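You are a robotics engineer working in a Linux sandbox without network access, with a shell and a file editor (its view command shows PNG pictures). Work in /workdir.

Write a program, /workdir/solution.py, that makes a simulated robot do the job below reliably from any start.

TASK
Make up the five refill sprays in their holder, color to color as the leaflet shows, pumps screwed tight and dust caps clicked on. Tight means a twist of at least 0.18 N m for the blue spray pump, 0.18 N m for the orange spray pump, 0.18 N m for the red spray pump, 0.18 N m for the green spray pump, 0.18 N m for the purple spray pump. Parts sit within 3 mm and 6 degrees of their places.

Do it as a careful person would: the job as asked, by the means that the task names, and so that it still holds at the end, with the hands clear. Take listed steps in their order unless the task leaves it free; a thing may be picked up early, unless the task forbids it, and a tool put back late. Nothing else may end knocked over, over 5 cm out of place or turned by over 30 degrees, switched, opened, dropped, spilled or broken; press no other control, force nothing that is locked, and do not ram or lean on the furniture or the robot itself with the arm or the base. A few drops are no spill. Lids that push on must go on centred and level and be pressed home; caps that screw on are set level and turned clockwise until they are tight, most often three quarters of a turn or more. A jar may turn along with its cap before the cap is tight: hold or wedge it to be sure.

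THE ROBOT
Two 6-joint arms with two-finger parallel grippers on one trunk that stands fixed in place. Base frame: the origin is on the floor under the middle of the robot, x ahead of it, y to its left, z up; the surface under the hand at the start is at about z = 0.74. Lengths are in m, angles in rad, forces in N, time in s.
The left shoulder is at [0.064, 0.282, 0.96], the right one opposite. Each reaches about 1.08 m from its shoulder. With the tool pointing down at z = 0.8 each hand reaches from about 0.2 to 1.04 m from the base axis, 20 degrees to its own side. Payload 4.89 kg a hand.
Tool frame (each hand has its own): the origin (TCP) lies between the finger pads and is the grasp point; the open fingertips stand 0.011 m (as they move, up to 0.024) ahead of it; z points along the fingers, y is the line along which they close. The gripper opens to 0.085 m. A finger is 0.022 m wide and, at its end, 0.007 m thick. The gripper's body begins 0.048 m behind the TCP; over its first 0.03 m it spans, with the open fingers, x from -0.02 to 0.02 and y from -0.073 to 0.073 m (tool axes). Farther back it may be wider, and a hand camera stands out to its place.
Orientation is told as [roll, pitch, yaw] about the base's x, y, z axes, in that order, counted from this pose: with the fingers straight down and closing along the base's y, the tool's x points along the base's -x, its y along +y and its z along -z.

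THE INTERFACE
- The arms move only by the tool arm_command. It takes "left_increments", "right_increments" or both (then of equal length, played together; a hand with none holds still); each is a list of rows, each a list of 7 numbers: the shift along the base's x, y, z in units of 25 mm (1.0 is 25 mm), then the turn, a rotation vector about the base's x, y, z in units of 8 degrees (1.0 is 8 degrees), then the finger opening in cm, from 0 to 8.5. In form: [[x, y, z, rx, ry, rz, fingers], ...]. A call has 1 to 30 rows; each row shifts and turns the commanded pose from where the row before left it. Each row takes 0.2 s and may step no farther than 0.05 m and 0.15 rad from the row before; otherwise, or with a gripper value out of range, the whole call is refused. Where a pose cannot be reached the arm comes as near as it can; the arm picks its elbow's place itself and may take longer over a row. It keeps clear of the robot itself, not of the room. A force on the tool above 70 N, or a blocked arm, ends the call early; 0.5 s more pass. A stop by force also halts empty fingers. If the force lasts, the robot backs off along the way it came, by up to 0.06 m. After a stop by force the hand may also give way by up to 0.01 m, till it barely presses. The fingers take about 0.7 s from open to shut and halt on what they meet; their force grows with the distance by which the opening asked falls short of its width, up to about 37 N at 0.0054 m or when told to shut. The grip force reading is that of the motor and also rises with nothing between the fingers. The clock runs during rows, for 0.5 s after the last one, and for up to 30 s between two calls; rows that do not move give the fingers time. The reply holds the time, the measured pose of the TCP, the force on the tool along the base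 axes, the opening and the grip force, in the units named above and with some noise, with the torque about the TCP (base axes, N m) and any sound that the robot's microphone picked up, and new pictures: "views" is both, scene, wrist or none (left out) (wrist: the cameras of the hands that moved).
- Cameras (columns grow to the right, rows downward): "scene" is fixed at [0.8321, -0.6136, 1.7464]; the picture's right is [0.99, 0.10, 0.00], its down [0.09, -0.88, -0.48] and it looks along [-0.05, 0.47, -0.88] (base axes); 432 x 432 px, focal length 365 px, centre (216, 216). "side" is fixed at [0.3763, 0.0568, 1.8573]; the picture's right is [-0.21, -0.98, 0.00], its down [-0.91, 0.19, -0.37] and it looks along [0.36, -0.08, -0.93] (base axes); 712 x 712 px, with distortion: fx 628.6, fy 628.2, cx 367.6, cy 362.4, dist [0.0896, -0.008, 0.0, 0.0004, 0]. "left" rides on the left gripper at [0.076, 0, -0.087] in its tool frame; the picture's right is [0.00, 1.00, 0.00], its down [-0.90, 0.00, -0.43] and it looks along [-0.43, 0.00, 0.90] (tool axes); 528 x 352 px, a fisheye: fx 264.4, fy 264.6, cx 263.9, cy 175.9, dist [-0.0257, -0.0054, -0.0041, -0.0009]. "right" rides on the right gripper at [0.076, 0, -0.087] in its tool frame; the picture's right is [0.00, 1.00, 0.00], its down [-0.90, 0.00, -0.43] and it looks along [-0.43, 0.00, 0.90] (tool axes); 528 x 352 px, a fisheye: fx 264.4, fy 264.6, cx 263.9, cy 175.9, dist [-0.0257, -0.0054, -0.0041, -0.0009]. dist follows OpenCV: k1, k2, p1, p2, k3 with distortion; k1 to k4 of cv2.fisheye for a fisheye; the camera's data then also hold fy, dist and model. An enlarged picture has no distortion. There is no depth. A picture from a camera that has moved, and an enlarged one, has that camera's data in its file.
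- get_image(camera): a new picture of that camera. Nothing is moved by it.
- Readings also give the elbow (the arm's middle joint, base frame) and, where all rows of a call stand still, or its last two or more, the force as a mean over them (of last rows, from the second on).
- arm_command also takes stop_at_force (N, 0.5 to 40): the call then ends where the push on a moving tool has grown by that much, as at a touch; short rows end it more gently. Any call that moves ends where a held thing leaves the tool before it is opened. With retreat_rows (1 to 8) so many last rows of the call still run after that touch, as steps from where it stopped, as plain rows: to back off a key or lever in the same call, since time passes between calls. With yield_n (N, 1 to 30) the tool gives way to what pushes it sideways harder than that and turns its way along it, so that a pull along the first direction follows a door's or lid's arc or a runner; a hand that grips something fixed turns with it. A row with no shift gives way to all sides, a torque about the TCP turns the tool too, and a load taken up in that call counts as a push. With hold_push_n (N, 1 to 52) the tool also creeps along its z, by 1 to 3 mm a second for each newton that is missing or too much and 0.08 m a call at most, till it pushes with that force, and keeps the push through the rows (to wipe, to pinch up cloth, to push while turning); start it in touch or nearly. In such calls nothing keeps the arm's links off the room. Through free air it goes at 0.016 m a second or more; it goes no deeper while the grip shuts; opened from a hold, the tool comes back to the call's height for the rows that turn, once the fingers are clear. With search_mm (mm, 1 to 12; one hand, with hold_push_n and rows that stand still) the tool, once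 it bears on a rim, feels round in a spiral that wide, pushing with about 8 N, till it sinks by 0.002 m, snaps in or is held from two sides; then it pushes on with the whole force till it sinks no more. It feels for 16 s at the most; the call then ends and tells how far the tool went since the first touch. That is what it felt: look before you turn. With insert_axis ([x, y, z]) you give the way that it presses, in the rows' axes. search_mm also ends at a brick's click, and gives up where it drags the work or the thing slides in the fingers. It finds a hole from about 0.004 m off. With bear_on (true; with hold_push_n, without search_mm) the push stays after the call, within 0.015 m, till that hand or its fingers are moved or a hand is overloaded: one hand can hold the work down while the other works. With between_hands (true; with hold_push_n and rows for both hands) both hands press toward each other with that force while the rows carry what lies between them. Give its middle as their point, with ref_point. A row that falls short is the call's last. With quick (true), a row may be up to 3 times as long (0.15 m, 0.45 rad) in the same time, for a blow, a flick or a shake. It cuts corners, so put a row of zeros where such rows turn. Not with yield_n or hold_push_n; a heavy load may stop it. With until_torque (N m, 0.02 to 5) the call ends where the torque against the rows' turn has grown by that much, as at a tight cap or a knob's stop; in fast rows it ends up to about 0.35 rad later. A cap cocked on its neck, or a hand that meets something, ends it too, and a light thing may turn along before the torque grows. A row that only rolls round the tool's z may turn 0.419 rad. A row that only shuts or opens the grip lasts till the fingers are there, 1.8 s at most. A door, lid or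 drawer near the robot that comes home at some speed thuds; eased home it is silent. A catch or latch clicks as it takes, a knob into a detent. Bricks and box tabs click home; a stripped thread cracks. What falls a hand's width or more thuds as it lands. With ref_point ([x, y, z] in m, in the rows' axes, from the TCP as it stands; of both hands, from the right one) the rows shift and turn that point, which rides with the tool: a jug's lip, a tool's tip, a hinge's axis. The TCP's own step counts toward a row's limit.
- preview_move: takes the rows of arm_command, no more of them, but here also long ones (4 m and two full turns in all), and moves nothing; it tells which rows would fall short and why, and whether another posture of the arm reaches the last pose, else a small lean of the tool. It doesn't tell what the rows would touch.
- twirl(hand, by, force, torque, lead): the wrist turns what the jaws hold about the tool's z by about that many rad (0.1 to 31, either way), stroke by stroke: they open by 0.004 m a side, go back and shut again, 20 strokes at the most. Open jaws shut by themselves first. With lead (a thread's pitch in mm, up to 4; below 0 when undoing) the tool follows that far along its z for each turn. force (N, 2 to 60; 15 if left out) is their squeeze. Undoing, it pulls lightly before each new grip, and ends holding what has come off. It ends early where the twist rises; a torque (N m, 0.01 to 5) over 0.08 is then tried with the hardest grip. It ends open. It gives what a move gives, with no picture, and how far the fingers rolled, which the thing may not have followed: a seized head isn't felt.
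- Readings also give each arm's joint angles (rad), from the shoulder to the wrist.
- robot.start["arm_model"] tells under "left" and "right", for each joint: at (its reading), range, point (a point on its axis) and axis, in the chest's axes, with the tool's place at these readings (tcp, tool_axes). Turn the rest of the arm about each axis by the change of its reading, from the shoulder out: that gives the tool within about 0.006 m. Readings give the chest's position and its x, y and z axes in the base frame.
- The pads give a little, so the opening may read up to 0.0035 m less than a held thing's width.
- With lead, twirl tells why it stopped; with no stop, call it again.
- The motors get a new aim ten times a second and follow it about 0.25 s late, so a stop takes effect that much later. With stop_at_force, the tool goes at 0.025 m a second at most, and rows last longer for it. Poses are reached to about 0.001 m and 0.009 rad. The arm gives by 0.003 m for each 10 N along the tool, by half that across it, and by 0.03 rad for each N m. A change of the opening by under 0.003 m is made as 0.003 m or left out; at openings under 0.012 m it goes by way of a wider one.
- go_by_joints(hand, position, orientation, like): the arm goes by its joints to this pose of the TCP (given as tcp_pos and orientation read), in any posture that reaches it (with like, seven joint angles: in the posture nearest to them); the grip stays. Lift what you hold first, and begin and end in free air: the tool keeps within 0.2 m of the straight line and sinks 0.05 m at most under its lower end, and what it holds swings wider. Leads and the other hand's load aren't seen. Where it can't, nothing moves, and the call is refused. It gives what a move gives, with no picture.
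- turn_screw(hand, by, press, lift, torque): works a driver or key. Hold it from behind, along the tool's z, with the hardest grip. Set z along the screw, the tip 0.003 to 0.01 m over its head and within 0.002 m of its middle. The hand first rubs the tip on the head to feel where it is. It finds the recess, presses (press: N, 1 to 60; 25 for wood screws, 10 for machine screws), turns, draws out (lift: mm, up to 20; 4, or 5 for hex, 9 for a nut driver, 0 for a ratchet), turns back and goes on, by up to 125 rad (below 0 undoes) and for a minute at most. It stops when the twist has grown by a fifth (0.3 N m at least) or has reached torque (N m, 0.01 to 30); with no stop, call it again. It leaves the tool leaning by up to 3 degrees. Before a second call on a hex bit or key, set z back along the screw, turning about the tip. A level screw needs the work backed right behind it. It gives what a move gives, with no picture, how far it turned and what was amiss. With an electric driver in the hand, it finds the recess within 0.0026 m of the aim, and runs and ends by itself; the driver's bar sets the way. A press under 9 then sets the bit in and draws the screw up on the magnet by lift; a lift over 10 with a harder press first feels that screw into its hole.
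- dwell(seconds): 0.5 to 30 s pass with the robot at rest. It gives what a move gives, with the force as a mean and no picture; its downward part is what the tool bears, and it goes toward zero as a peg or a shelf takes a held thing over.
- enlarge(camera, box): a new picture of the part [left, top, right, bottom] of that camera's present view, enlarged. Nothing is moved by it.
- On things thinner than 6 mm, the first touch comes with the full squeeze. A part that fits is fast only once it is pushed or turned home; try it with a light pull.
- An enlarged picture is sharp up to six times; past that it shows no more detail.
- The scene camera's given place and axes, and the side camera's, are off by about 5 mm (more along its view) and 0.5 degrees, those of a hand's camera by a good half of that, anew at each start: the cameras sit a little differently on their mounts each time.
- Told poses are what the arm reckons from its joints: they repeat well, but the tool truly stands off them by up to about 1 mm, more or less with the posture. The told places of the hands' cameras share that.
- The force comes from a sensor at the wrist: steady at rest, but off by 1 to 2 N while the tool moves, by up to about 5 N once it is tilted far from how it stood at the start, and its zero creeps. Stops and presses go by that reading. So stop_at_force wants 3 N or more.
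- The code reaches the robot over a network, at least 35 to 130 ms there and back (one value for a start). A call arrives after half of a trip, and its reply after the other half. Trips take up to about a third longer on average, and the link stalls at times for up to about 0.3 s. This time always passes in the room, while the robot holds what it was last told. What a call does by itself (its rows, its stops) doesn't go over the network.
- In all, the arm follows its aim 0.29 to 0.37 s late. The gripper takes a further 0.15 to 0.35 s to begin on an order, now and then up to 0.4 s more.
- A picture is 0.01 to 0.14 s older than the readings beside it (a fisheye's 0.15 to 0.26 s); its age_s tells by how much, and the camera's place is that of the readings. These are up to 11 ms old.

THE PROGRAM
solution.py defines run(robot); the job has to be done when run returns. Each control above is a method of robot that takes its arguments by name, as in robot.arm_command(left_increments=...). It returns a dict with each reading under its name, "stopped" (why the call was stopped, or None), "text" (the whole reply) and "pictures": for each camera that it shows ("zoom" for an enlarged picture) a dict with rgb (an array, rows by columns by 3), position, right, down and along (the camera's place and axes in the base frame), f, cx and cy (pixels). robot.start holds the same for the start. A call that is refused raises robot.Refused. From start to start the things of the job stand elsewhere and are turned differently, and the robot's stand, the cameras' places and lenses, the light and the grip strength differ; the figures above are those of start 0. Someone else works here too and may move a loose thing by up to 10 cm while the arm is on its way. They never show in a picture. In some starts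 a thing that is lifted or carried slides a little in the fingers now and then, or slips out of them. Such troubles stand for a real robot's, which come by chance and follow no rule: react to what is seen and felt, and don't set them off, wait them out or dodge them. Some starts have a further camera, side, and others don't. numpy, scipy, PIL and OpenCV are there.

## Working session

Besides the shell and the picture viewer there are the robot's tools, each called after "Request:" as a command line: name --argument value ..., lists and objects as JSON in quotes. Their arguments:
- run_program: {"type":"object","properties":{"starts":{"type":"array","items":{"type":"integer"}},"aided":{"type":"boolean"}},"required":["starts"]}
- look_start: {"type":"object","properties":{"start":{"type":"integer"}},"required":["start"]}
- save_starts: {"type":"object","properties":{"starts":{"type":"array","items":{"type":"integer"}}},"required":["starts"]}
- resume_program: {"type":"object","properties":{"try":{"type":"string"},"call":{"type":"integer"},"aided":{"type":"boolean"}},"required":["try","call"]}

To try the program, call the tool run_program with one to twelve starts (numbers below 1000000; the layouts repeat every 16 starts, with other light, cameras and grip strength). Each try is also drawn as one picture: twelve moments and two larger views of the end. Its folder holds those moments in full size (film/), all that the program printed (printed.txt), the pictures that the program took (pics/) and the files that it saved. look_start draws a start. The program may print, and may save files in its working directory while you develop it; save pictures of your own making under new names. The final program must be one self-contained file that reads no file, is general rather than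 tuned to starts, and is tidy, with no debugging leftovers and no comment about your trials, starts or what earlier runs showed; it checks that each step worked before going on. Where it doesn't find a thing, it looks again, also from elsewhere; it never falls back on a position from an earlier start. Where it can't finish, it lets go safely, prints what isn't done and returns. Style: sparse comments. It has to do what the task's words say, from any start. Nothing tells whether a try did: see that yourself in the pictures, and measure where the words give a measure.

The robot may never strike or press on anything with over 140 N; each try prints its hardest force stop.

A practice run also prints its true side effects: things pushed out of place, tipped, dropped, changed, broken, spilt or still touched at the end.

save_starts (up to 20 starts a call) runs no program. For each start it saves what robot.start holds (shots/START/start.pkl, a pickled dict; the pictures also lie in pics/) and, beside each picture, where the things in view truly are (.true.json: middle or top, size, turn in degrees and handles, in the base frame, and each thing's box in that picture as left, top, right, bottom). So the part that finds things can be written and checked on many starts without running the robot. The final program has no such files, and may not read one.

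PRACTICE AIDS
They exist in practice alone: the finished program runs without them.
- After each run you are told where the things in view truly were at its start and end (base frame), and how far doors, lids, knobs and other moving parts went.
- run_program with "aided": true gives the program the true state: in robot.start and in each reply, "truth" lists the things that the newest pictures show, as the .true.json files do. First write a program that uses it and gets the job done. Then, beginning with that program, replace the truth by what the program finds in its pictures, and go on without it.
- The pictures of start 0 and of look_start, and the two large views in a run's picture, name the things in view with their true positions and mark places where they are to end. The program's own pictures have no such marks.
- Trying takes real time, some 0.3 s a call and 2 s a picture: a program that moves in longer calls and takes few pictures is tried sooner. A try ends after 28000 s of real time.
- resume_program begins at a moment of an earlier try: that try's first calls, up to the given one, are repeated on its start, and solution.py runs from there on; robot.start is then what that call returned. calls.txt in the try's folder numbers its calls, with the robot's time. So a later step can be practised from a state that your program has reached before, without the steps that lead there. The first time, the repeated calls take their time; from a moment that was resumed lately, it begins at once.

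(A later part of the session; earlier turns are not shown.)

View /workdir/v/a.png

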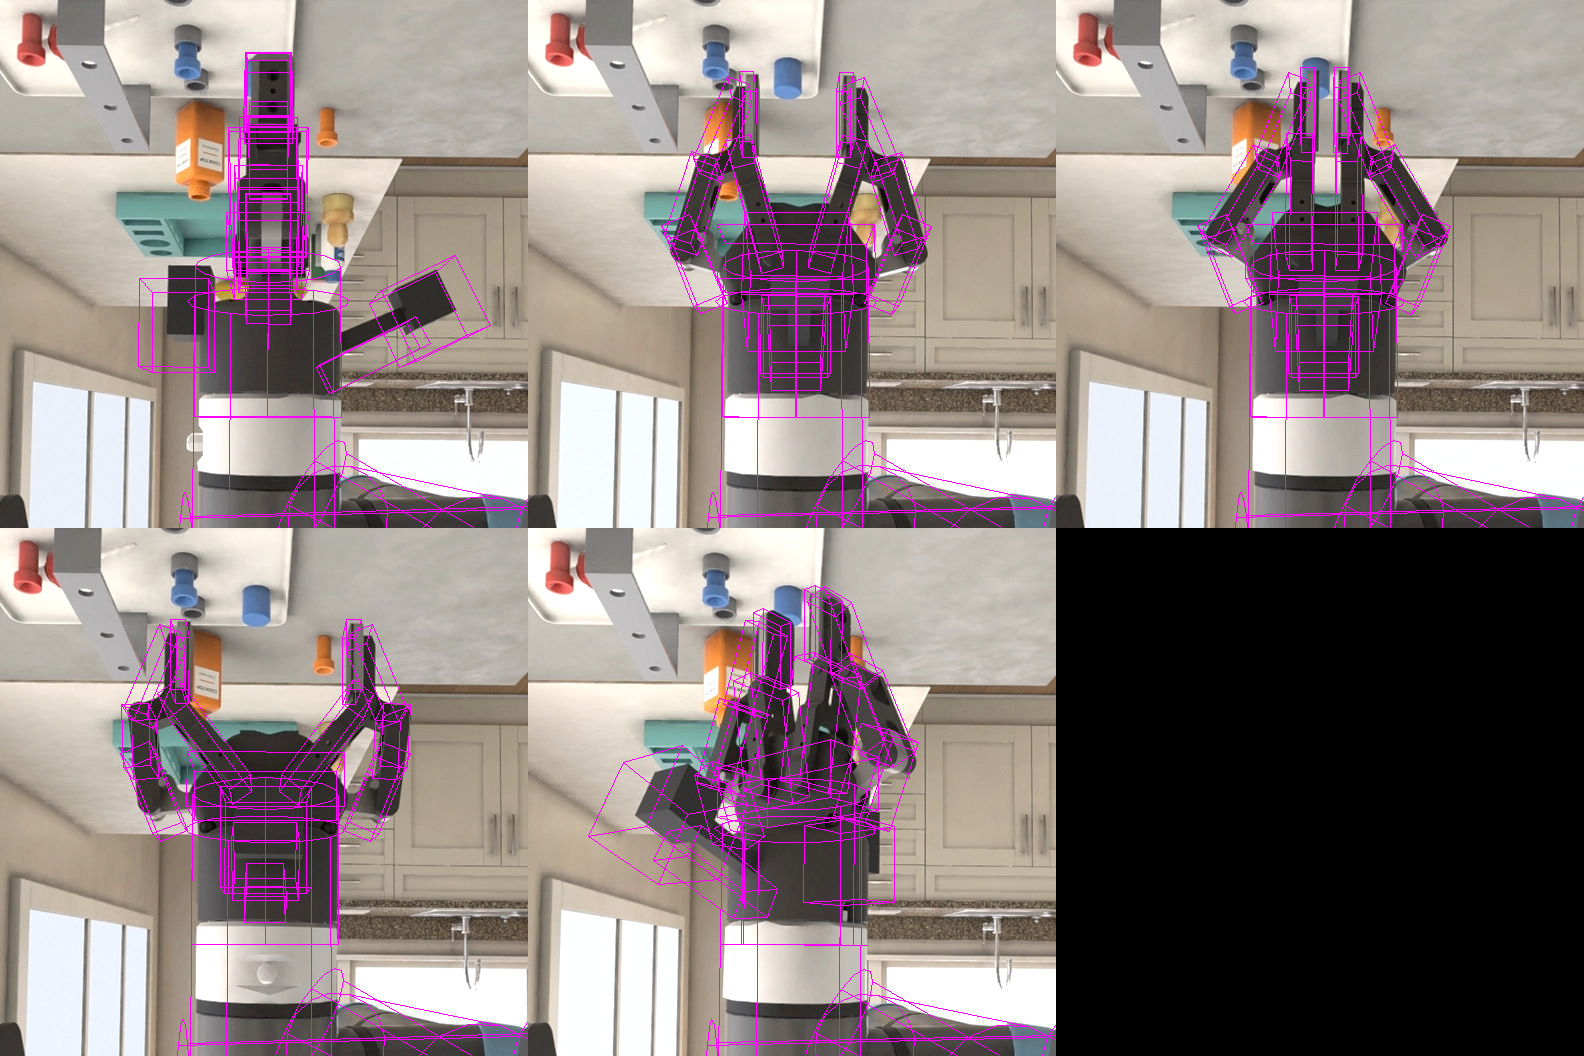

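```bash
cd /workdir && ls && wc -l src/*.py && cat src/80_job.py
```

```text
dev
pics
runs
shots
solution.py
src
start0
v
  168 src/10_geometry.py
   86 src/15_robot_model.py
  144 src/20_models.py
  212 src/30_view.py
  126 src/40_room.py
  253 src/50_world.py
  396 src/60_plan.py
   73 src/70_arm.py
  390 src/80_job.py
 1848 total


# ---------------------------------------------------------------- the job

PARKED = {"left": shifted(TOOL_DOWN, (0.38, 0.45, 1.12)), "right": shifted(TOOL_DOWN, (0.38, -0.29, 1.12))}
# Where the hands stand to see the whole table: x, y and a lean to the left.
SURVEY = {"left": ((0.52, 0.48, 0.1), (0.8, 0.48, 0.1), (0.8, 0.2, 0), (0.52, 0.2, 0)),
          "right": ((0.52, -0.28, -0.3), (0.8, -0.28, -0.3), (0.8, -0.06, 0), (0.52, -0.06, 0))}
WHOLE_VIEW, NEAR_VIEW, HOVER_VIEW = (94, 40, 434, 220), (144, 0, 382, 230), (134, 50, 394, 310)
TWIST = 0.25


class Job:
    def __init__(self, robot):
        self.robot = robot
        self.arms = {hand: Arm(robot, hand) for hand in SIDES}
        self.world = World()
        self.planner = Planner(self.world, PARKED)
        self.held = None

    # ---- getting about

    def go(self, arm, T):
        """Take the hand, and what it holds, to a pose by a clear route."""
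        held = self.held if self.held and self.held.hand == arm.hand else None
        space = self.planner.space(arm.hand, [held.part] if held else [])
        route = space.route(arm.T, T, *((held.width, held.load) if held else (arm.opening,)))
        if not route:
            raise Trouble(f"the {arm.hand} arm has no clear route")
        arm.move(route, 0.03 if held else 0.04)

    def park(self, arm):
        if arm.off(PARKED[arm.hand]) > 0.01:
            self.go(arm, PARKED[arm.hand])

    def use(self, hand):
        """One arm works while the other is parked."""
        self.park(self.arms["left" if hand == "right" else "right"])
        return self.arms[hand]

    # ---- looking

    def survey(self, shift=(0, 0, 0)):
        """Pictures of the whole table from high up."""
        views = []
        for hand, stands in SURVEY.items():
            arm = self.arms[hand]
            poses = [shifted(pose((x, y, 1.12), lean * X) @ TOOL_DOWN, shift) for x, y, lean in stands]
            if self.world.trays:
                self.go(self.use(hand), poses[0])
            for T in poses:
                arm.move([T])
                views.append(arm.look(WHOLE_VIEW))
            arm.move([PARKED[hand]])
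            balance(arm.camera, views[-len(poses):])
        return views

    def calibrate(self, arm):
        """Learn how the hand's camera sits from views of the holder on all sides."""
        world, views = self.world, []
        space = Space(arm.hand, world.solids() + world.walls() + box((0, -1, 0), (2, 1, TABLE + 0.1)))
        for lean, yaw, distance in ((0, 0, 0.3), (0, -1.3, 0.19), (0.6, 0, 0.22), (0, 1.3, 0.19)):
            turn = pose(turn=yaw * UP) @ pose(turn=-lean * Y) @ TOOL_DOWN
            for nearer in (0, 0.05, 0.1, 0.15):
                point = world.holder[:3, 3] + nearer * unit((-1, SIDES[arm.hand], 0))
                T = shifted(turn, point - apply(turn, arm.camera.told[:3, 3] + distance * SIGHT))
                route = space.room(T, arm.opening) > 0.01 and space.route(arm.T, T, arm.opening)
                if route:
                    arm.move(route)
                    views.append(arm.look(NEAR_VIEW))
                    break
        arm.move(space.route(arm.T, PARKED[arm.hand], arm.opening) or [shifted(arm.T, 0.1 * UP), PARKED[arm.hand]])
        T, quality = calibrate(arm.camera, views, SHAPES["holder"], world.holder)
        dbg("calibrated", arm.hand, quality, T[:3, 3], len(views))  # dbg
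        if quality < 0.7:
            arm.camera.error = np.eye(4)
            raise Trouble("the holder is not where it was seen")
        world.holder = T

    def get_to_know(self):
        """Find the table, the holder, the trays and the parts."""
        world = self.world
        for arm in self.arms.values():
            arm.move([shifted(arm.T, max(1.12 - arm.T[2, 3], 0) * UP), PARKED[arm.hand]])
        for shift in ((0, 0, 0), (0.04, 0.03, 0.03), (-0.05, -0.03, 0.05), (0.02, 0, -0.03)):
            try:
                views = self.survey(shift)
                world.holder, support = find_holder(views)
                if support < 0.25:
                    continue
                world.table = find_table(views)
                world.leaflet = find_leaflet(views, world.table)[0]
                for arm in self.arms.values():
                    self.calibrate(arm)
                trays = find_trays(views, world.table)
                dbg("room", world.table, world.holder[:3, 3], [(T[:3, 3], support) for T, _, support in trays])  # dbg
                if min(support for _, _, support in trays) > 0.35:
                    world.trays = [tray[:2] for tray in trays]
                    world.discover(views)
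                    dbg_parts(world)  # dbg
                    return
            except Trouble as trouble:
                print(trouble)
        raise Trouble("the holder and the trays were not found")

    def close_up(self, arm, point, targets, without=(), count=2):
        """Views of a place from different sides."""
        views = []
        for _ in range(count):
            route = self.planner.viewpoint(arm, point, targets, [view.eye for view in views], without)
            if route:
                arm.move(route)
                views.append(arm.look_at(point, 0.095))
        return views

    def inspect(self, arm, part):
        """Look closely at a loose part and at what lies around it."""
        point = part.middle
        views = self.close_up(arm, point, apply(part.T, part.shape.points[::5]), [part])
        self.world.update(views, point)
        dbg_parts(self.world, point)  # dbg
        if part.T is None or norm(part.middle - point) > 0.02:
            raise Trouble(f"the {part} is not where it was")

    def search(self, part):
        """Look the whole table over again, then under the racks and around the holder."""
        world = self.world
        views = self.survey(np.random.default_rng(part.failures).uniform(-0.03, 0.03, 3))
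        holder, support = find_holder(views)
        if support > 0.3 and norm(apply(inverse(holder) @ world.holder, 0.15 * X) - 0.15 * X) > 0.006:
            world.move_holder(holder)
        world.update(views, world.holder[:3, 3])
        nooks = [apply(T, (0.019, y, 0.018)) for T, _ in world.trays for y in (-0.05, 0.05)]
        for point in nooks + [apply(world.holder, (x, 0, 0)) for x in (-0.1, 0.1)]:
            if part.T is None:
                around = point + lattice((-0.02, 0, 0.02), (-0.04, 0, 0.04), 0)
                world.update(self.close_up(self.use("left" if point[1] > 0 else "right"), point, around, count=3), point)
        dbg_parts(world)  # dbg
        if part.T is None:
            raise Trouble(f"the {part} was not found")

    # ---- handling

    def follow(self, part, views):
        """Refine a part's pose with the views from the way in."""
        T, score, shown = self.world.judge(part, part.T, views, (0.004, 0.002, 0.001, 0.0007), 0.001)
        dbg("follow", part, (T - part.T)[:3, 3] * 1000, score, shown)  # dbg
        if shown > 0.35 * len(views):
            if score < 0.45:
                part.T = None
                raise Trouble(f"the {part} is not where it was")
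            part.T = T if abs(T[2, 2]) < 0.997 else frame(T[:3, 3], np.sign(T[2, 2]) * UP, T[:3, 0])

    def take(self, grip):
        arm, part = self.use(grip.hand), grip.part
        planned, before = part.T @ grip.G, part.middle
        arm.opening = min(arm.opening, grip.opening)
        self.go(arm, grip.start)
        arm.set_fingers(grip.opening)
        views = [arm.look_at(part.middle, 0.04)]
        self.follow(part, views)
        correction = (part.middle - before) * (1, 1, 0.5)
        try:
            arm.move([shifted(planned, correction)], 0.01, stop_at_force=5)
            views.append(arm.look_at(part.middle, 0.035))
            self.follow(part, views)
            arm.set_fingers(0)
            if not grip.width - 0.005 < arm.width < grip.width + 0.003 or arm.width < 0.0015:
                raise Trouble(f"the fingers did not close on the {part} as they should")
        except Trouble:
            arm.set_fingers(grip.opening)
            arm.move([grip.start], 0.01)
            raise
        grip.shut(arm.T)
        self.held = grip
        if len(grip.lift) > 1:
            arm.move([shifted(T, correction) for T in grip.lift], 0.005, stop_at_force=10)
        else:
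            arm.move([shifted(grip.lift[0], correction)], 0.015)

    def feel_in_hand(self, arm, view):
        """Correct the grip by where a view shows the held part."""
        grip, part = self.held, self.held.part
        if arm.width < max(grip.width - 0.008, 0.0015):
            raise Trouble(f"the {part} has slipped out of the fingers")
        expected = arm.T @ inverse(grip.G)
        T, support = fit(part.shape, expected, [view], Solids(), (0.008, 0.005, 0.003, 0.002, 0.001, 0.0007),
                         (0.003, 0.0003, 0.003, 0.005, 0.12, 0.005), part.colour, arm.T)
        loose = T
        ends = np.outer((-1, 1), HALF_LENGTHS[part.kind] * UP)
        slid = norm(view.project(apply(T, ends)) - view.project(apply(expected, ends))).max() / view.scale(T[:3, 3])
        if slid < 0.001:
            T, support = fit(part.shape, expected, [view], Solids(), (0.0015, 0.001, 0.0007),
                             (0.0004, 0.0003, 0.0004, 0.003, 0.008, 0.003), axes=arm.T)
        dbg_hand(arm, part, expected, loose, T, slid, support)  # dbg
        if support > 0.3:
            grip.G = inverse(T) @ arm.T

    def let_go(self, arm, T):
        """Open the fingers on a part that now rests at T, and draw back."""
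        grip, self.held = self.held, None
        grip.part.T = T
        space = self.planner.space(arm.hand, [grip.part, *self.world.stack(grip.part.colour)])
        arm.set_fingers(max(grip.width + 0.009, 0.014))
        back = space.way_in(arm.T, arm.opening, -0.003)[0]
        arm.move([shifted(arm.T, -0.055 * arm.T[:3, 2]) if back is None else back], 0.012)

    def set_aside(self):
        """Put the held part down on the open table."""
        grip = self.held
        arm, part = self.arms[grip.hand], grip.part
        self.feel_in_hand(arm, arm.look_at(apply(arm.T @ inverse(grip.G), part.shape.points), 0.012))
        T = self.planner.staging(grip)
        T = self.planner.aside(grip) if T is None else T
        if T is None:
            raise Trouble(f"there is no room to put the {part} down")
        tool = T @ grip.G
        self.go(arm, shifted(tool, 0.035 * UP))
        near = shifted(tool, 0.006 * UP)
        arm.play(arm.steps(arm.T, near, 0.005) + arm.steps(near, shifted(tool, -0.002 * UP), 0.001), stop_at_force=3)
        self.let_go(arm, T)

    def sight_seat(self, arm, part, views):
        """Measure where the held part has to go."""
        world, held = self.world, part.shape.solids.at(arm.T @ inverse(self.held.G))
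        others = join(other.solids for other in world.known([part])) + held.grown(0.001)
        if len(views) == 1:
            T, support = fit(SHAPES["holder"], world.holder, views, others, (0.005, 0.003, 0.002, 0.001, 0.0007),
                             (0.003, 0.003, 0.001, 0.001, 0.001, 0.02))
            dbg("holder", (T - world.holder)[:3, 3] * 1000, rotation_between(world.holder, T), support)  # dbg
            if support < 0.45:
                raise Trouble("the holder is not where it was")
            world.move_holder(T)
        if part.kind != "bottle":
            bottle = world.parts[part.colour, "bottle"]
            others = world.solids([part, bottle]).grown(-0.0005) + held.grown(0.001)
            T, support = fit(bottle.shape, bottle.T, views[-1:], others, (0.002, 0.001, 0.0007),
                             (0.0006, 0.0006, 0.0002, 0.002, 0.002, 0.02))
            dbg("bottle", (T - bottle.T)[:3, 3] * 1000, rotation_between(bottle.T, T), support)  # dbg
            if support > 0.4:
                bottle.T = T

    def insert(self):
        """Put the held part in its seat."""
        grip = self.held
        arm, part, world = self.arms[grip.hand], grip.part, self.world
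        target = self.planner.fitting(grip, near=joints(arm.hand, arm.T)[0][5])
        if target is None:
            raise Trouble(f"there is no room to fit the {part}")
        turn, entry = inverse(world.seat(part)) @ target, ENTRIES[part.kind]
        rest = THREAD_LENGTH if part.kind == "pump" else 0

        def over(height):
            return shifted(world.seat(part) @ turn @ grip.G, height * UP)

        self.go(arm, over(entry + 0.025))
        views = [arm.look(HOVER_VIEW)]
        self.feel_in_hand(arm, views[0])
        self.sight_seat(arm, part, views)
        arm.move([over(entry + 0.007)], 0.01)
        points = apply(arm.T @ inverse(grip.G), part.shape.points)
        views.append(arm.look_at(np.vstack([points, points.mean(0) - (HALF_LENGTHS[part.kind] + 0.025) * UP]), 0.02))
        self.feel_in_hand(arm, views[1])
        self.sight_seat(arm, part, views)
        arm.align(over(entry + 0.004))
        heights = [*np.arange(entry + 0.0025, entry - 0.005, -0.0015), *np.arange(entry - 0.008, rest + 0.004, -0.005),
                   *np.arange(rest + 0.003, rest - 0.0045, -0.001)]
        start = arm.T @ inverse(over(entry + 0.004))
        arm.play([start @ over(height) for height in heights], stop_at_force=5)
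        dbg("down", part, "short by", (arm.T - over(rest))[:3, 3] * 1000)  # dbg
        if (arm.T - over(rest))[2, 3] > 0.004:
            arm.play([arm.T] * 2, hold_push_n=6, search_mm=4, insert_axis=[0, 0, -1])
            arm.play(arm.steps(arm.T, shifted(arm.T, (over(rest - 0.003) - arm.T)[2, 3] * UP), 0.003), stop_at_force=5)
            dbg("searched", part, "short by", (arm.T - over(rest))[:3, 3] * 1000)  # dbg
        if (arm.T - over(rest))[2, 3] > 0.004:
            arm.move([shifted(arm.T, (over(entry + 0.025) - arm.T)[2, 3] * UP)], 0.01)
            raise Trouble(f"the {part} did not go in")
        if part.kind == "cap":
            arm.play(arm.steps(arm.T, shifted(arm.T, -0.012 * UP), 0.001), stop_at_force=16)
            part.done = "snap" in str(arm.reply.get("heard"))
        part.seated = True
        self.let_go(arm, world.seat(part) @ turn @ pose(rest * UP))
        self.check(arm, part, rest)
        part.done = part.done or part.kind in ("bottle", "pod")

    def check(self, arm, part, height=0.0):
        """See that a part sits at this height over its seat; if not, it counts as loose again."""
        world, expected = self.world, part.T
        views = [arm.look_at(part.middle, 0.05)]
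        for closer in (False, True):
            if closer:
                views = self.close_up(arm, apply(expected, part.shape.middle), apply(expected, part.shape.body), [part])
            others = world.solids([part]).grown(-0.0005)
            T, support = fit(part.shape, expected, views, others, (0.003, 0.002, 0.001, 0.0007),
                             (0.003, 0.003, 0.003, 0.05, 0.05, 0.05) if closer else (0.0007, 0.0007, 0.001, 0.01, 0.01, 0.02))
            match = agreement(part.shape, T, part.colour, views, others, world.painted(part.colour, [part]))[0]
            off = (T - world.seat(part))[:3, 3] - height * UP
            dbg("check", part, off * 1000, np.degrees(tilt(T[:3, 2])), support, match)  # dbg
            if support > 0.5 and match > 0.6 and norm(off) < (0.0025 if closer else 0.0015) and tilt(T[:3, 2]) < 0.07:
                part.T = T
                return
        part.T, part.seated, part.done = None, False, False
        world.discover(views)
        raise Trouble(f"the {part} does not sit as it should")

    def tighten(self, part):
        hand, T = self.planner.turning(part, self.arms)
        arm = self.use(hand)
        arm.opening = min(arm.opening, 0.045)
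        self.go(arm, shifted(T, 0.05 * UP))
        arm.set_fingers(0.045)
        before = part.T
        self.follow(part, [arm.look_at(part.middle, 0.04)])
        T = shifted(T, (part.T - before)[:3, 3] * (1, 1, 0))
        arm.align(shifted(T, 0.03 * UP))
        arm.move([T], 0.01, stop_at_force=5)
        for _ in range(5):
            arm.read(self.robot.twirl(hand=hand, by=6.3, force=30, torque=TWIST, lead=1000 * THREAD_PITCH))
            if arm.reply["stopped"]:
                break
        tight = "torque asked" in str(arm.reply["stopped"])
        arm.opening = arm.width
        arm.move([shifted(arm.T, 0.055 * UP)], 0.012)
        part.T = self.world.seat(part)
        self.check(arm, part)
        part.done = tight

    def advance(self, part):
        """Take one part a step nearer to done."""
        if part.seated:
            return self.tighten(part) if part.kind == "pump" else self.press(part)
        if part.T is None:
            self.search(part)
        seat = self.world.seat(part)
        arm = self.use("left" if part.T[1, 3] + 0.5 * seat[1, 3] > 0 else "right")
        self.inspect(arm, part)
        grip, aside = self.planner.pick(part)
        if grip.hand != arm.hand or grip.part is not part:
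            self.inspect(self.use(grip.hand), grip.part)
            grip, aside = self.planner.pick(part)
        dbg("grip", grip.part, grip.hand, "aside", aside, "slant", np.degrees(grip.slant), "width", grip.width, len(grip.lift))  # dbg
        self.take(grip)
        return self.set_aside() if aside else self.insert()

    def recover(self):
        """After a trouble: put down what is held, or note that it is lost."""
        if self.held:
            arm, part = self.arms[self.held.hand], self.held.part
            try:
                self.set_aside()
            except Trouble as trouble:
                print(trouble)
                if self.held and arm.width > 0.0015:
                    raise
                self.held, part.T, part.seated = None, None, False
                arm.set_fingers(0.04)

    def work(self):
        self.get_to_know()
        for kind in KINDS:
            below = KINDS[max(KINDS.index(kind) - 1, 0)]
            for _ in range(40):
                waiting = [part for part in self.world.parts.values() if part.kind == kind and not part.done
                           and part.failures < 7 and (kind == "bottle" or self.world.parts[part.colour, below].done)]
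                if not waiting:
                    break
                part = min(waiting, key=lambda part: (not part.seated, part.failures // 2))
                dbg("=====", part, part.failures)  # dbg
                try:
                    self.advance(part)
                except Trouble as trouble:
                    print(trouble)
                    part.failures += 1
                    self.recover()


def run(robot):
    dbg_start(robot)  # dbg
    job = Job(robot)
    dbg_job(job)  # dbg
    try:
        job.work()
        for arm in job.arms.values():
            job.park(arm)
    except Trouble as trouble:
        print(trouble)
    finally:  # dbg
        dbg_end(job)  # dbg
    undone = [str(part) for part in job.world.parts.values() if not part.done]
    print("Not done: " + ", ".join(undone) if undone else "All five sprays are made up.")
```

```bash
cd /workdir && cat src/10_geometry.py src/15_robot_model.py src/20_models.py src/70_arm.py
```

```text
"""Make up five refill sprays: bottles into the holder, then pods, pumps and dust caps."""
import functools
import itertools

import cv2
import numpy as np
from scipy.spatial.transform import Rotation

COLOURS = ("blue", "orange", "red", "green", "purple")
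KINDS = ("bottle", "pod", "pump", "cap")
SIDES = {"left": 1, "right": -1}
X, Y, UP = np.eye(3)
TABLE = 0.74


class Trouble(Exception):
    """A step did not go as planned."""


# ---------------------------------------------------------------- geometry

def norm(v):
    return np.linalg.norm(v, axis=-1)


def unit(v):
    v = np.asarray(v, float)
    return v / (norm(v)[..., None] + 1e-12)


def pose(position=(0, 0, 0), turn=(0, 0, 0)):
    T = np.eye(4)
    T[:3, :3] = Rotation.from_rotvec(turn).as_matrix()
    T[:3, 3] = position
    return T


def frame(position, z, x):
    """The pose with this z axis whose x axis is as near to x as can be."""
    z = unit(z)
    y = unit(np.cross(z, x))
    return np.vstack([np.column_stack([np.cross(y, z), y, z, position]), [0, 0, 0, 1]])


def shifted(T, by):
    T = T.copy()
    T[:3, 3] += by
    return T


def apply(T, points):
    return np.asarray(points) @ T[:3, :3].T + T[:3, 3]


inverse = np.linalg.inv


def rotation_between(A, B):
    return Rotation.from_matrix(B[:3, :3] @ A[:3, :3].T).as_rotvec()


def level(angle):
    return np.array([np.cos(angle), np.sin(angle), 0.0])


def heading(v):
    return np.arctan2(v[1], v[0])


def tilt(v):
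    return np.arccos(np.clip(v[2], -1, 1))


def lattice(xs, ys, zs):
    return np.stack(np.meshgrid(xs, ys, zs), -1).reshape(-1, 3)


class Solids:
    """A set of boxes, each cut down to a cylinder about its z axis.

    A row of size holds the three half sides and the cylinder's radius.
    """

    def __init__(self, T=(), size=()):
        self.T = np.reshape(T, (-1, 4, 4))
        self.size = np.reshape(size, (-1, 4))

    def __len__(self):
        return len(self.size)

    def __add__(self, other):
        return Solids(np.concatenate([self.T, other.T]), np.concatenate([self.size, other.size]))

    def __getitem__(self, index):
        return Solids(self.T[index], self.size[index])

    def at(self, T):
        return Solids(T @ self.T, self.size)

    def grown(self, by):
        return Solids(self.T, self.size + by)

    def local(self, points):
        return (points[None] - self.T[:, None, :3, 3]) @ self.T[:, :3, :3]

    def gaps(self, points):
        """Signed distance of each point from each solid."""
        p = np.abs(self.local(points))
        x, y, z = (p[..., i] - self.size[:, i, None] for i in range(3))
        side = np.hypot(np.maximum(x, 0), np.maximum(y, 0)) + np.minimum(np.maximum(x, y), 0)
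        side = np.maximum(side, np.hypot(p[..., 0], p[..., 1]) - self.size[:, 3, None])
        return np.hypot(np.maximum(side, 0), np.maximum(z, 0)) + np.minimum(np.maximum(side, z), 0)

    def near(self, point, reach):
        return self[self.gaps(point[None])[:, 0] < reach]

    def hits(self, eye, rays):
        """Where each ray enters each solid, in lengths of the ray; inf where it misses."""
        o, d = self.local(eye[None]), rays[None] @ self.T[:, :3, :3] + 1e-12
        edge = np.sign(d) * self.size[:, None, :3]
        a = d[..., 0] ** 2 + d[..., 1] ** 2
        b = o[..., 0] * d[..., 0] + o[..., 1] * d[..., 1]
        square = b * b - a * (o[..., 0] ** 2 + o[..., 1] ** 2 - self.size[:, 3, None] ** 2)
        root = np.sqrt(np.maximum(square, 0))
        enter = np.maximum(((-edge - o) / d).max(-1), (-b - root) / a)
        leave = np.minimum(((edge - o) / d).min(-1), (-b + root) / a)
        return np.where((square > 0) & (enter < leave) & (enter > 0), enter, np.inf)

    def first_hit(self, eye, rays):
        """The nearest of these hits for each ray."""
        aim = unit(unit(rays).mean(0))
        spread = np.arccos(np.clip((unit(rays) @ aim).min(), -1, 1))
        to = self.T[:, :3, 3] - eye
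        bulk = norm(self.size[:, :3]) / norm(to)
        off = np.arccos(np.clip(unit(to) @ aim, -1, 1)) - np.arcsin(np.minimum(bulk, 1))
        return self[(off < spread) | (bulk >= 1)].hits(eye, rays).min(0, initial=np.inf)

    def skin(self, spacing):
        """Points all over the surfaces."""
        found = []
        for T, size in zip(self.T, self.size):
            p = lattice(*[np.linspace(-h, h, int(np.ceil(2 * h / spacing)) + 1) for h in size[:3]])
            p = p[(np.abs(p) > size[:3] - 1e-9).any(1)]
            p[:, :2] *= np.minimum(1, size[3] / (norm(p[:, :2]) + 1e-12))[:, None]
            found.append(apply(T, p))
        return np.concatenate(found)


def join(solids):
    return sum(solids, Solids())


def box(low, high):
    low, high = np.array(low, float), np.array(high, float)
    return Solids(pose((low + high) / 2), [*np.abs(high - low) / 2, 9])


def drum(radius, z0, z1, x=0.0, y=0.0):
    return Solids(pose((x, y, (z0 + z1) / 2)), [radius, radius, (z1 - z0) / 2, radius])


def bar(a, b, half_x, half_y, radius=9, across=X):
    a, b = np.array(a, float), np.array(b, float)
    return Solids(frame((a + b) / 2, b - a, across), [half_x, half_y, norm(b - a) / 2, radius])


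def rod(a, b, radius):
    return bar(a, b, radius, radius, radius, across=(0.31, 0.53, 0.79))


# ---------------------------------------------------------------- the robot's build

TOOL_DOWN = np.diag([-1.0, 1.0, -1.0, 1.0])
UPPER_ARM, FOREARM, OFFSET, WRIST, TOOL = 0.425, 0.392, 0.134, 0.1, 0.2421


def arm_base(hand):
    return np.array([0.06, 0.42 * SIDES[hand], 0.96])


def wrist_axes(hand, position, z):
    """The wrist's centre from the arm's base, the arm's plane, and the fifth joint's axis."""
    wrist = position - TOOL * z - arm_base(hand)
    out = level(heading(wrist) + SIDES[hand] * np.arcsin(min(1, OFFSET / norm(wrist[:2]))))
    across = np.array([-out[1], out[0], 0])
    return wrist, out, across, unit(np.cross(z, across))


def rolled(hand, position, z, roll):
    """The tool's pose for a reading of the last joint."""
    axis = wrist_axes(hand, position, z)[3]
    return frame(position, z, -np.cos(roll) * axis - np.sin(roll) * np.cross(axis, z))


def joints(hand, T):
    """The six joint angles, and the places of shoulder, elbow, forearm's end and wrist."""
    x, z = T[:3, 0], T[:3, 2]
    wrist, out, across, axis = wrist_axes(hand, T[:3, 3], z)
    end = wrist - WRIST * axis
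    reach = end @ out
    bend = np.arccos(np.clip((reach ** 2 + end[2] ** 2 - UPPER_ARM ** 2 - FOREARM ** 2)
                             / (2 * UPPER_ARM * FOREARM), -1, 1))
    lift = np.arctan2(reach, end[2]) - np.arctan2(FOREARM * np.sin(bend), UPPER_ARM + FOREARM * np.cos(bend))
    angles = np.array([heading(out), lift, bend, lift + bend + np.arctan2(axis[2], axis @ out),
                       np.arccos(z @ across), np.arctan2(-x @ np.cross(axis, z), -x @ axis)])
    elbow = UPPER_ARM * (np.sin(lift) * out + np.cos(lift) * UP)
    inward = -SIDES[hand] * across
    return angles, arm_base(hand) + np.array([0 * UP, elbow, reach * out + end[2] * UP, wrist]), inward, axis


def in_reach(angles):
    low = (-1.3, -1.5, 0.22, -0.9, 0.42, -2.95)
    high = (1.3, 1.85, 2.6, 4.4, np.pi - 0.42, 2.95)
    return bool(np.all(angles > low) and np.all(angles < high))


def links(hand, T):
    """The arm as capsules: two ends and a radius each."""
    _, (shoulder, elbow, end, wrist), inward, axis = joints(hand, T)
    z, upper = T[:3, 2], 0.138 * inward
    return [(shoulder + upper, elbow + upper, 0.062), (elbow + upper, elbow, 0.062), (elbow, end, 0.048),
            (end - 0.02 * inward, end + OFFSET * inward, 0.043), (wrist - 0.125 * axis, wrist, 0.043),
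            (wrist - 0.025 * z, wrist + 0.1 * z, 0.043)]


def fingertip(width):
    """How far the fingertips stand ahead of the TCP at this opening."""
    return np.sqrt(0.0575 ** 2 - (width / 2 - 0.0057) ** 2) - 0.033


def fingers(width):
    u, tip = width / 2, fingertip(width)
    pieces = [((u + 0.00375, tip), (u + 0.00375, tip - 0.0375), 0.011, 0.00375),
              ((u + 0.008, tip - 0.005), (u + 0.0255, tip - 0.049), 0.0115, 0.006),
              ((u + 0.0075, tip - 0.039), (0.0132, -0.0775), 0.0195, 0.0065),
              ((u + 0.0255, tip - 0.046), (0.056 + u / 4, -0.068), 0.0135, 0.007),
              ((0.057 + u / 4, -0.058), (0.04 + u / 4, -0.1), 0.0135, 0.008)]
    return join(bar((0, s * a[0], a[1]), (0, s * b[0], b[1]), wide, thick)
                for a, b, wide, thick in pieces for s in (1, -1))


PALM = (box((-0.02, -0.04, -0.09), (0.02, 0.04, -0.062)) + drum(0.039, -0.16, -0.08)
        + bar((0.076, 0, -0.087), (0.093, 0, -0.123), 0.021, 0.021)
        + bar((0.08, 0, -0.115), (0.03, 0, -0.14), 0.008, 0.012)
        + box((-0.065, -0.02, -0.135), (-0.03, 0.02, -0.09)))


def hand_solids(T, width):
    return (fingers(width) + PALM).at(T)


def arm_solids(hand, T, width):
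    rods = [rod(a - r * unit(b - a), b + r * unit(b - a), r) for a, b, r in links(hand, T)]
    return hand_solids(T, width) + join(rods)


# ---------------------------------------------------------------- the things of the job
# An edge sample is a row of five vectors: its point, its direction, the normals of the two faces
# that meet there, and the flags (shows as a crease, can be an outline, unused).

def lathe(profile, sides=40):
    """Edge samples of a turned body.

    The profile lists (z, half width, corner radius, crease) from bottom to top.
    """
    profile = np.array(profile, float)
    angle = (np.arange(sides) + 0.5) * 2 * np.pi / sides
    out = np.stack([np.cos(angle), np.sin(angle), 0 * angle], 1)
    rings = np.array([np.sign(out) * (half - corner) + out * corner + z * UP
                      for z, half, corner, _ in profile])
    along = np.roll(rings, -1, 1) - rings
    rise = rings[1:] - rings[:-1]
    normals = unit(np.cross(along[1:] + along[:-1], rise + np.roll(rise, -1, 1)))
    rows = []
    for k, crease in enumerate(profile[:-1, 3]):
        for i in range(sides):
            if k and (i % 2 or norm(along[k, i]) > 0.0015):
                convex = normals[k - 1, i] @ rise[k, i] < 0
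                count = int(norm(along[k, i]) / 0.004) + 1
                for t in (np.arange(count) + 0.5) / count:
                    rows.append([rings[k, i] + t * along[k, i], unit(along[k, i]), normals[k - 1, i],
                                 normals[k, i], (crease, convex, 0)])
            count = int(round(rise[k, i, 2] / 0.003))
            for t in (np.arange(count) + 0.5) / max(count, 1):
                rows.append([rings[k, i] + t * rise[k, i], unit(rise[k, i]), normals[k, i - 1],
                             normals[k, i], (0, 1, 0)])
    return np.array(rows, float)


def turned(*profile):
    return lathe([(z, r, r, crease) for z, r, crease in profile])


def rectangle(T, half_x, half_y, spacing):
    """Edge samples of a rectangle drawn on the face whose normal is the z axis of T."""
    corners = apply(T, np.array([[-1, -1, 0], [1, -1, 0], [1, 1, 0], [-1, 1, 0]]) * [half_x, half_y, 0])
    rows = []
    for a, b in zip(corners, np.roll(corners, -1, 0)):
        count = max(2, int(norm(b - a) / spacing))
        for t in (np.arange(count) + 1) / (count + 1):
            rows.append([a + t * (b - a), unit(b - a), T[:3, 2], T[:3, 2], (1, 0, 0)])
    return np.array(rows, float)


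class Shape:
    def __init__(self, edges, coloured=Solids(), plain=Solids()):
        self.edges = np.concatenate(edges)
        self.coloured, self.plain = coloured, plain
        self.solids = coloured + plain
        self.sunk = (self.edges[:, 4, 0] > 0) & (self.solids.gaps(self.edges[:, 0]).min(0) < -0.001)
        if 0 < len(coloured) <= 2:
            self.body = coloured.skin(0.008)
            self.middle = coloured.T[:, :3, 3].T @ coloured.size[:, :3].prod(1) / coloured.size[:, :3].prod(1).sum()
            self.corners = lattice(*zip(self.body.min(0) - 0.005, self.body.max(0) + 0.005))
            self.points = self.solids.skin(0.006)

    def shows_colour(self, T, eye, rays):
        return self.coloured.at(T).first_hit(eye, rays) < self.plain.at(T).first_hit(eye, rays)


def bottle_shape():
    body = lathe([(-0.049, 0.001, 0.001, 0), (-0.049, 0.0188, 0.003, 0), (-0.0455, 0.021, 0.0055, 0),
                  (0.029, 0.021, 0.0055, 0), (0.0314, 0.0198, 0.0055, 0), (0.034, 0.0118, 0.0118, 0)], 24)
    neck = turned((0.034, 0.0118, 0), (0.049, 0.0118, 1), (0.049, 0.0089, 1), (0.048, 0.0089, 0))
    faces = [frame(0.021 * level(a) + 0.008 * UP, level(a), UP) for a in np.arange(4) * np.pi / 2]
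    labels = [rectangle(T, 0.015, 0.015, 0.004) for T in faces]
    solid = Solids(pose((0, 0, -0.009)), [0.021, 0.021, 0.04, 0.0274]) + drum(0.0118, 0.031, 0.049)
    paper = join(box((-0.0155, -0.0155, -0.001), (0.0155, 0.0155, 0.0001)).at(T) for T in faces)
    return Shape([body, neck, *labels], solid, paper)


def pod_shape():
    edges = turned((-0.0185, 0.003, 0), (-0.0185, 0.0081, 1), (0.0093, 0.0081, 0), (0.0093, 0.01145, 1),
                   (0.0185, 0.01145, 1), (0.0185, 0.0082, 1), (0.0135, 0.0031, 1), (0.0125, 0.0031, 0))
    return Shape([edges], drum(0.0081, -0.0185, 0.0093) + drum(0.01145, 0.0093, 0.0185))


def pump_shape():
    head = turned((0.008, 0.014, 0), (0.007, 0.014, 1), (0.007, 0.0154, 1), (0.031, 0.0154, 1),
                  (0.031, 0.0095, 0), (0.0387, 0.0095, 1), (0.0387, 0.007, 1), (0.0527, 0.007, 0),
                  (0.0527, 0.001, 0))
    tube = turned((-0.0526, 0.0002, 0), (-0.052, 0.0014, 0), (-0.0506, 0.00195, 0), (0.007, 0.00195, 0))
    return Shape([head, tube], drum(0.0154, 0.007, 0.031) + drum(0.0095, 0.031, 0.0387),
                 drum(0.007, 0.0387, 0.0527) + drum(0.002, -0.0526, 0.007))


def cap_shape():
    edges = turned((-0.013, 0.012, 0), (-0.014, 0.012, 1), (-0.014, 0.01345, 1), (0.0133, 0.01345, 0),
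                   (0.014, 0.0126, 1), (0.014, 0.001, 0))
    return Shape([edges], drum(0.01345, -0.014, 0.014))


# The holder's frame lies on its top, with x from the blue pocket to the purple one.
POCKETS = {colour: np.array([0.068 * (i - 2), 0.008, 0]) for i, colour in enumerate(COLOURS)}
LABELS = {colour: pocket + [0, -0.0387, 0.0003] for colour, pocket in POCKETS.items()}
HOLDER_TOP = TABLE + 0.04


def holder_shape():
    edges = ([rectangle(pose(), 0.1747, 0.0447, 0.012)]
             + [rectangle(pose(p), 0.0221, 0.0221, 0.009) for p in POCKETS.values()]
             + [rectangle(pose(p), 0.025, 0.0095, 0.004) for p in LABELS.values()])
    ribs = [0.068 * i + d for i in np.arange(-2.5, 3) for d in (-0.012, 0.012)]
    ribs[0], ribs[-1] = -0.175, 0.175
    solid = (box((-0.175, -0.045, -0.04), (0.175, -0.014, 0)) + box((-0.175, 0.03, -0.04), (0.175, 0.045, 0))
             + box((-0.175, -0.045, -0.04), (0.175, 0.045, -0.03))
             + join(box((a, -0.045, -0.04), (b, 0.045, 0)) for a, b in zip(ribs[::2], ribs[1::2])))
    paint = join(box(p - (0.025, 0.0095, 0.0002), p + (0.025, 0.0095, 0)) for p in LABELS.values())
    return Shape(edges, paint, solid)


def tray_shape():
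    edges = [rectangle(pose((0, 0, 0.01)), 0.139, 0.11, 0.02), rectangle(pose((0.019, 0, 0.072)), 0.017, 0.1, 0.008)]
    solid = box((-0.14, -0.11, 0), (0.14, 0.11, 0.004)) + box((0.002, -0.1, 0.068), (0.036, 0.1, 0.072))
    for s in (1, -1):
        solid += (box((s * 0.135, -0.11, 0), (s * 0.14, 0.11, 0.012)) + box((-0.14, s * 0.106, 0), (0.14, s * 0.111, 0.012))
                  + box((0.002, s * 0.096, 0), (0.036, s * 0.1, 0.072)))
    return Shape(edges, plain=solid)


def leaflet_shape():
    lean = 0.49
    rise = np.array([np.sin(lean), 0, np.cos(lean)])
    sheet = frame(0.1485 * rise, np.cross(rise, Y), rise)
    solid = box((-0.15, -0.212, -0.03), (0.15, 0.212, 0)).at(sheet) + box((0, -0.212, 0), (0.16, 0.212, 0.006))
    return Shape([rectangle(sheet, 0.1485, 0.21, 0.02)], plain=solid)


SHAPES = {"bottle": bottle_shape(), "pod": pod_shape(), "pump": pump_shape(), "cap": cap_shape(),
          "holder": holder_shape(), "tray": tray_shape(), "leaflet": leaflet_shape()}
SOCKET_ROWS = [[(-0.047, y, 0.018) for y in row] for row in ((-0.072, 0, 0.072), (-0.05, 0.05))]

WIDTHS = {"bottle": 0.042, "pod": 0.0229, "pump": 0.0308, "cap": 0.0269}
HALF_LENGTHS = {"bottle": 0.049, "pod": 0.0185, "pump": 0.0527, "cap": 0.014}

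# Height of each part's middle over the holder's top, once it is in place.
SEATS = {"bottle": 0.019, "pod": 0.0587, "pump": 0.049, "cap": 0.094}
THREAD_PITCH, THREAD_LENGTH = 0.003, 0.009


# ---------------------------------------------------------------- moving and looking

class Arm:
    def __init__(self, robot, hand):
        self.robot, self.hand = robot, hand
        self.read(robot.start)
        self.opening = min(self.width, 0.085)
        self.camera = Camera(robot.get_image(camera=hand)["pictures"][hand], self.T)

    def read(self, reply):
        self.T = TOOL_DOWN.copy()
        self.T[:3, :3] = Rotation.from_euler("xyz", reply[f"{self.hand}_orientation"]).as_matrix() @ TOOL_DOWN[:3, :3]
        self.T[:3, 3] = reply[f"{self.hand}_tcp_pos"]
        self.width = reply[f"{self.hand}_grip_width"]
        self.reply = reply
        dbg_read(self)  # dbg

    def play(self, poses, **options):
        """Send one row for each pose; gives the reason if the arm was stopped."""
        rows = [[*(B - A)[:3, 3] / 0.025, *np.degrees(rotation_between(A, B)) / 8, 100 * self.opening]
                for A, B in zip([self.T, *poses], poses)]
        for first in range(0, len(rows), 30):
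            part = np.array(rows[first:first + 30]).tolist()
            self.read(self.robot.arm_command(**{f"{self.hand}_increments": part}, **options))
            if self.reply["stopped"]:
                return self.reply["stopped"]
        return None

    def steps(self, A, B, step):
        line = Line(self.hand, A, B)
        count = int(max(norm(line.shift) / step, line.turn / 0.13)) + 1
        return [line.at((i + 1) / count) for i in range(count)]

    def move(self, route, step=0.04, **options):
        """Follow a route through free air, resting at its corners, and see that the hand arrives."""
        poses = []
        for A, B in zip([self.T, *route], route):
            poses += self.steps(A, B, step) + [B, B]
        stopped = self.play(poses + poses[-1:], **options)
        for _ in range(2):
            if not stopped and 0.002 < self.off(route[-1]) < 0.03:
                stopped = self.play(self.steps(self.T, route[-1], 0.01) + route[-1:] * 2, **options)
        if stopped or self.off(route[-1]) > 0.004:
            raise Trouble(f"the {self.hand} arm did not arrive: {stopped or 'it fell short'}")

    def off(self, T):
        return norm((T - self.T)[:3, 3]) + 0.03 * norm(rotation_between(self.T, T))

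    def align(self, T):
        """Make small corrections till the hand stands at T."""
        for _ in range(4):
            if self.off(T) > 0.0003:
                self.move([T], 0.01)

    def set_fingers(self, opening):
        self.opening = min(opening, 0.085)
        self.play([self.T] * 3)

    def look(self, box):
        picture = self.robot.enlarge(camera=self.hand, box=[int(side) for side in box])["pictures"]["zoom"]
        view = View(picture, self.camera, fingers(self.width).grown(0.0015).at(self.T))
        dbg_view(self, picture, view)  # dbg
        return view

    def look_at(self, points, margin):
        """An enlarged picture of these points and a margin around them."""
        points = np.reshape(points, (-1, 1, 3)) + margin * np.vstack([np.eye(3), -np.eye(3)])
        pixels = self.camera.pixel(self.T, points.reshape(-1, 3))
        half = np.clip(np.ptp(pixels, axis=0).max() / 2, 45, 135)
        middle = np.clip((pixels.min(0) + pixels.max(0)) / 2, half, np.array([528, 352]) - half)
        return self.look([*middle - half, *middle + half])
```

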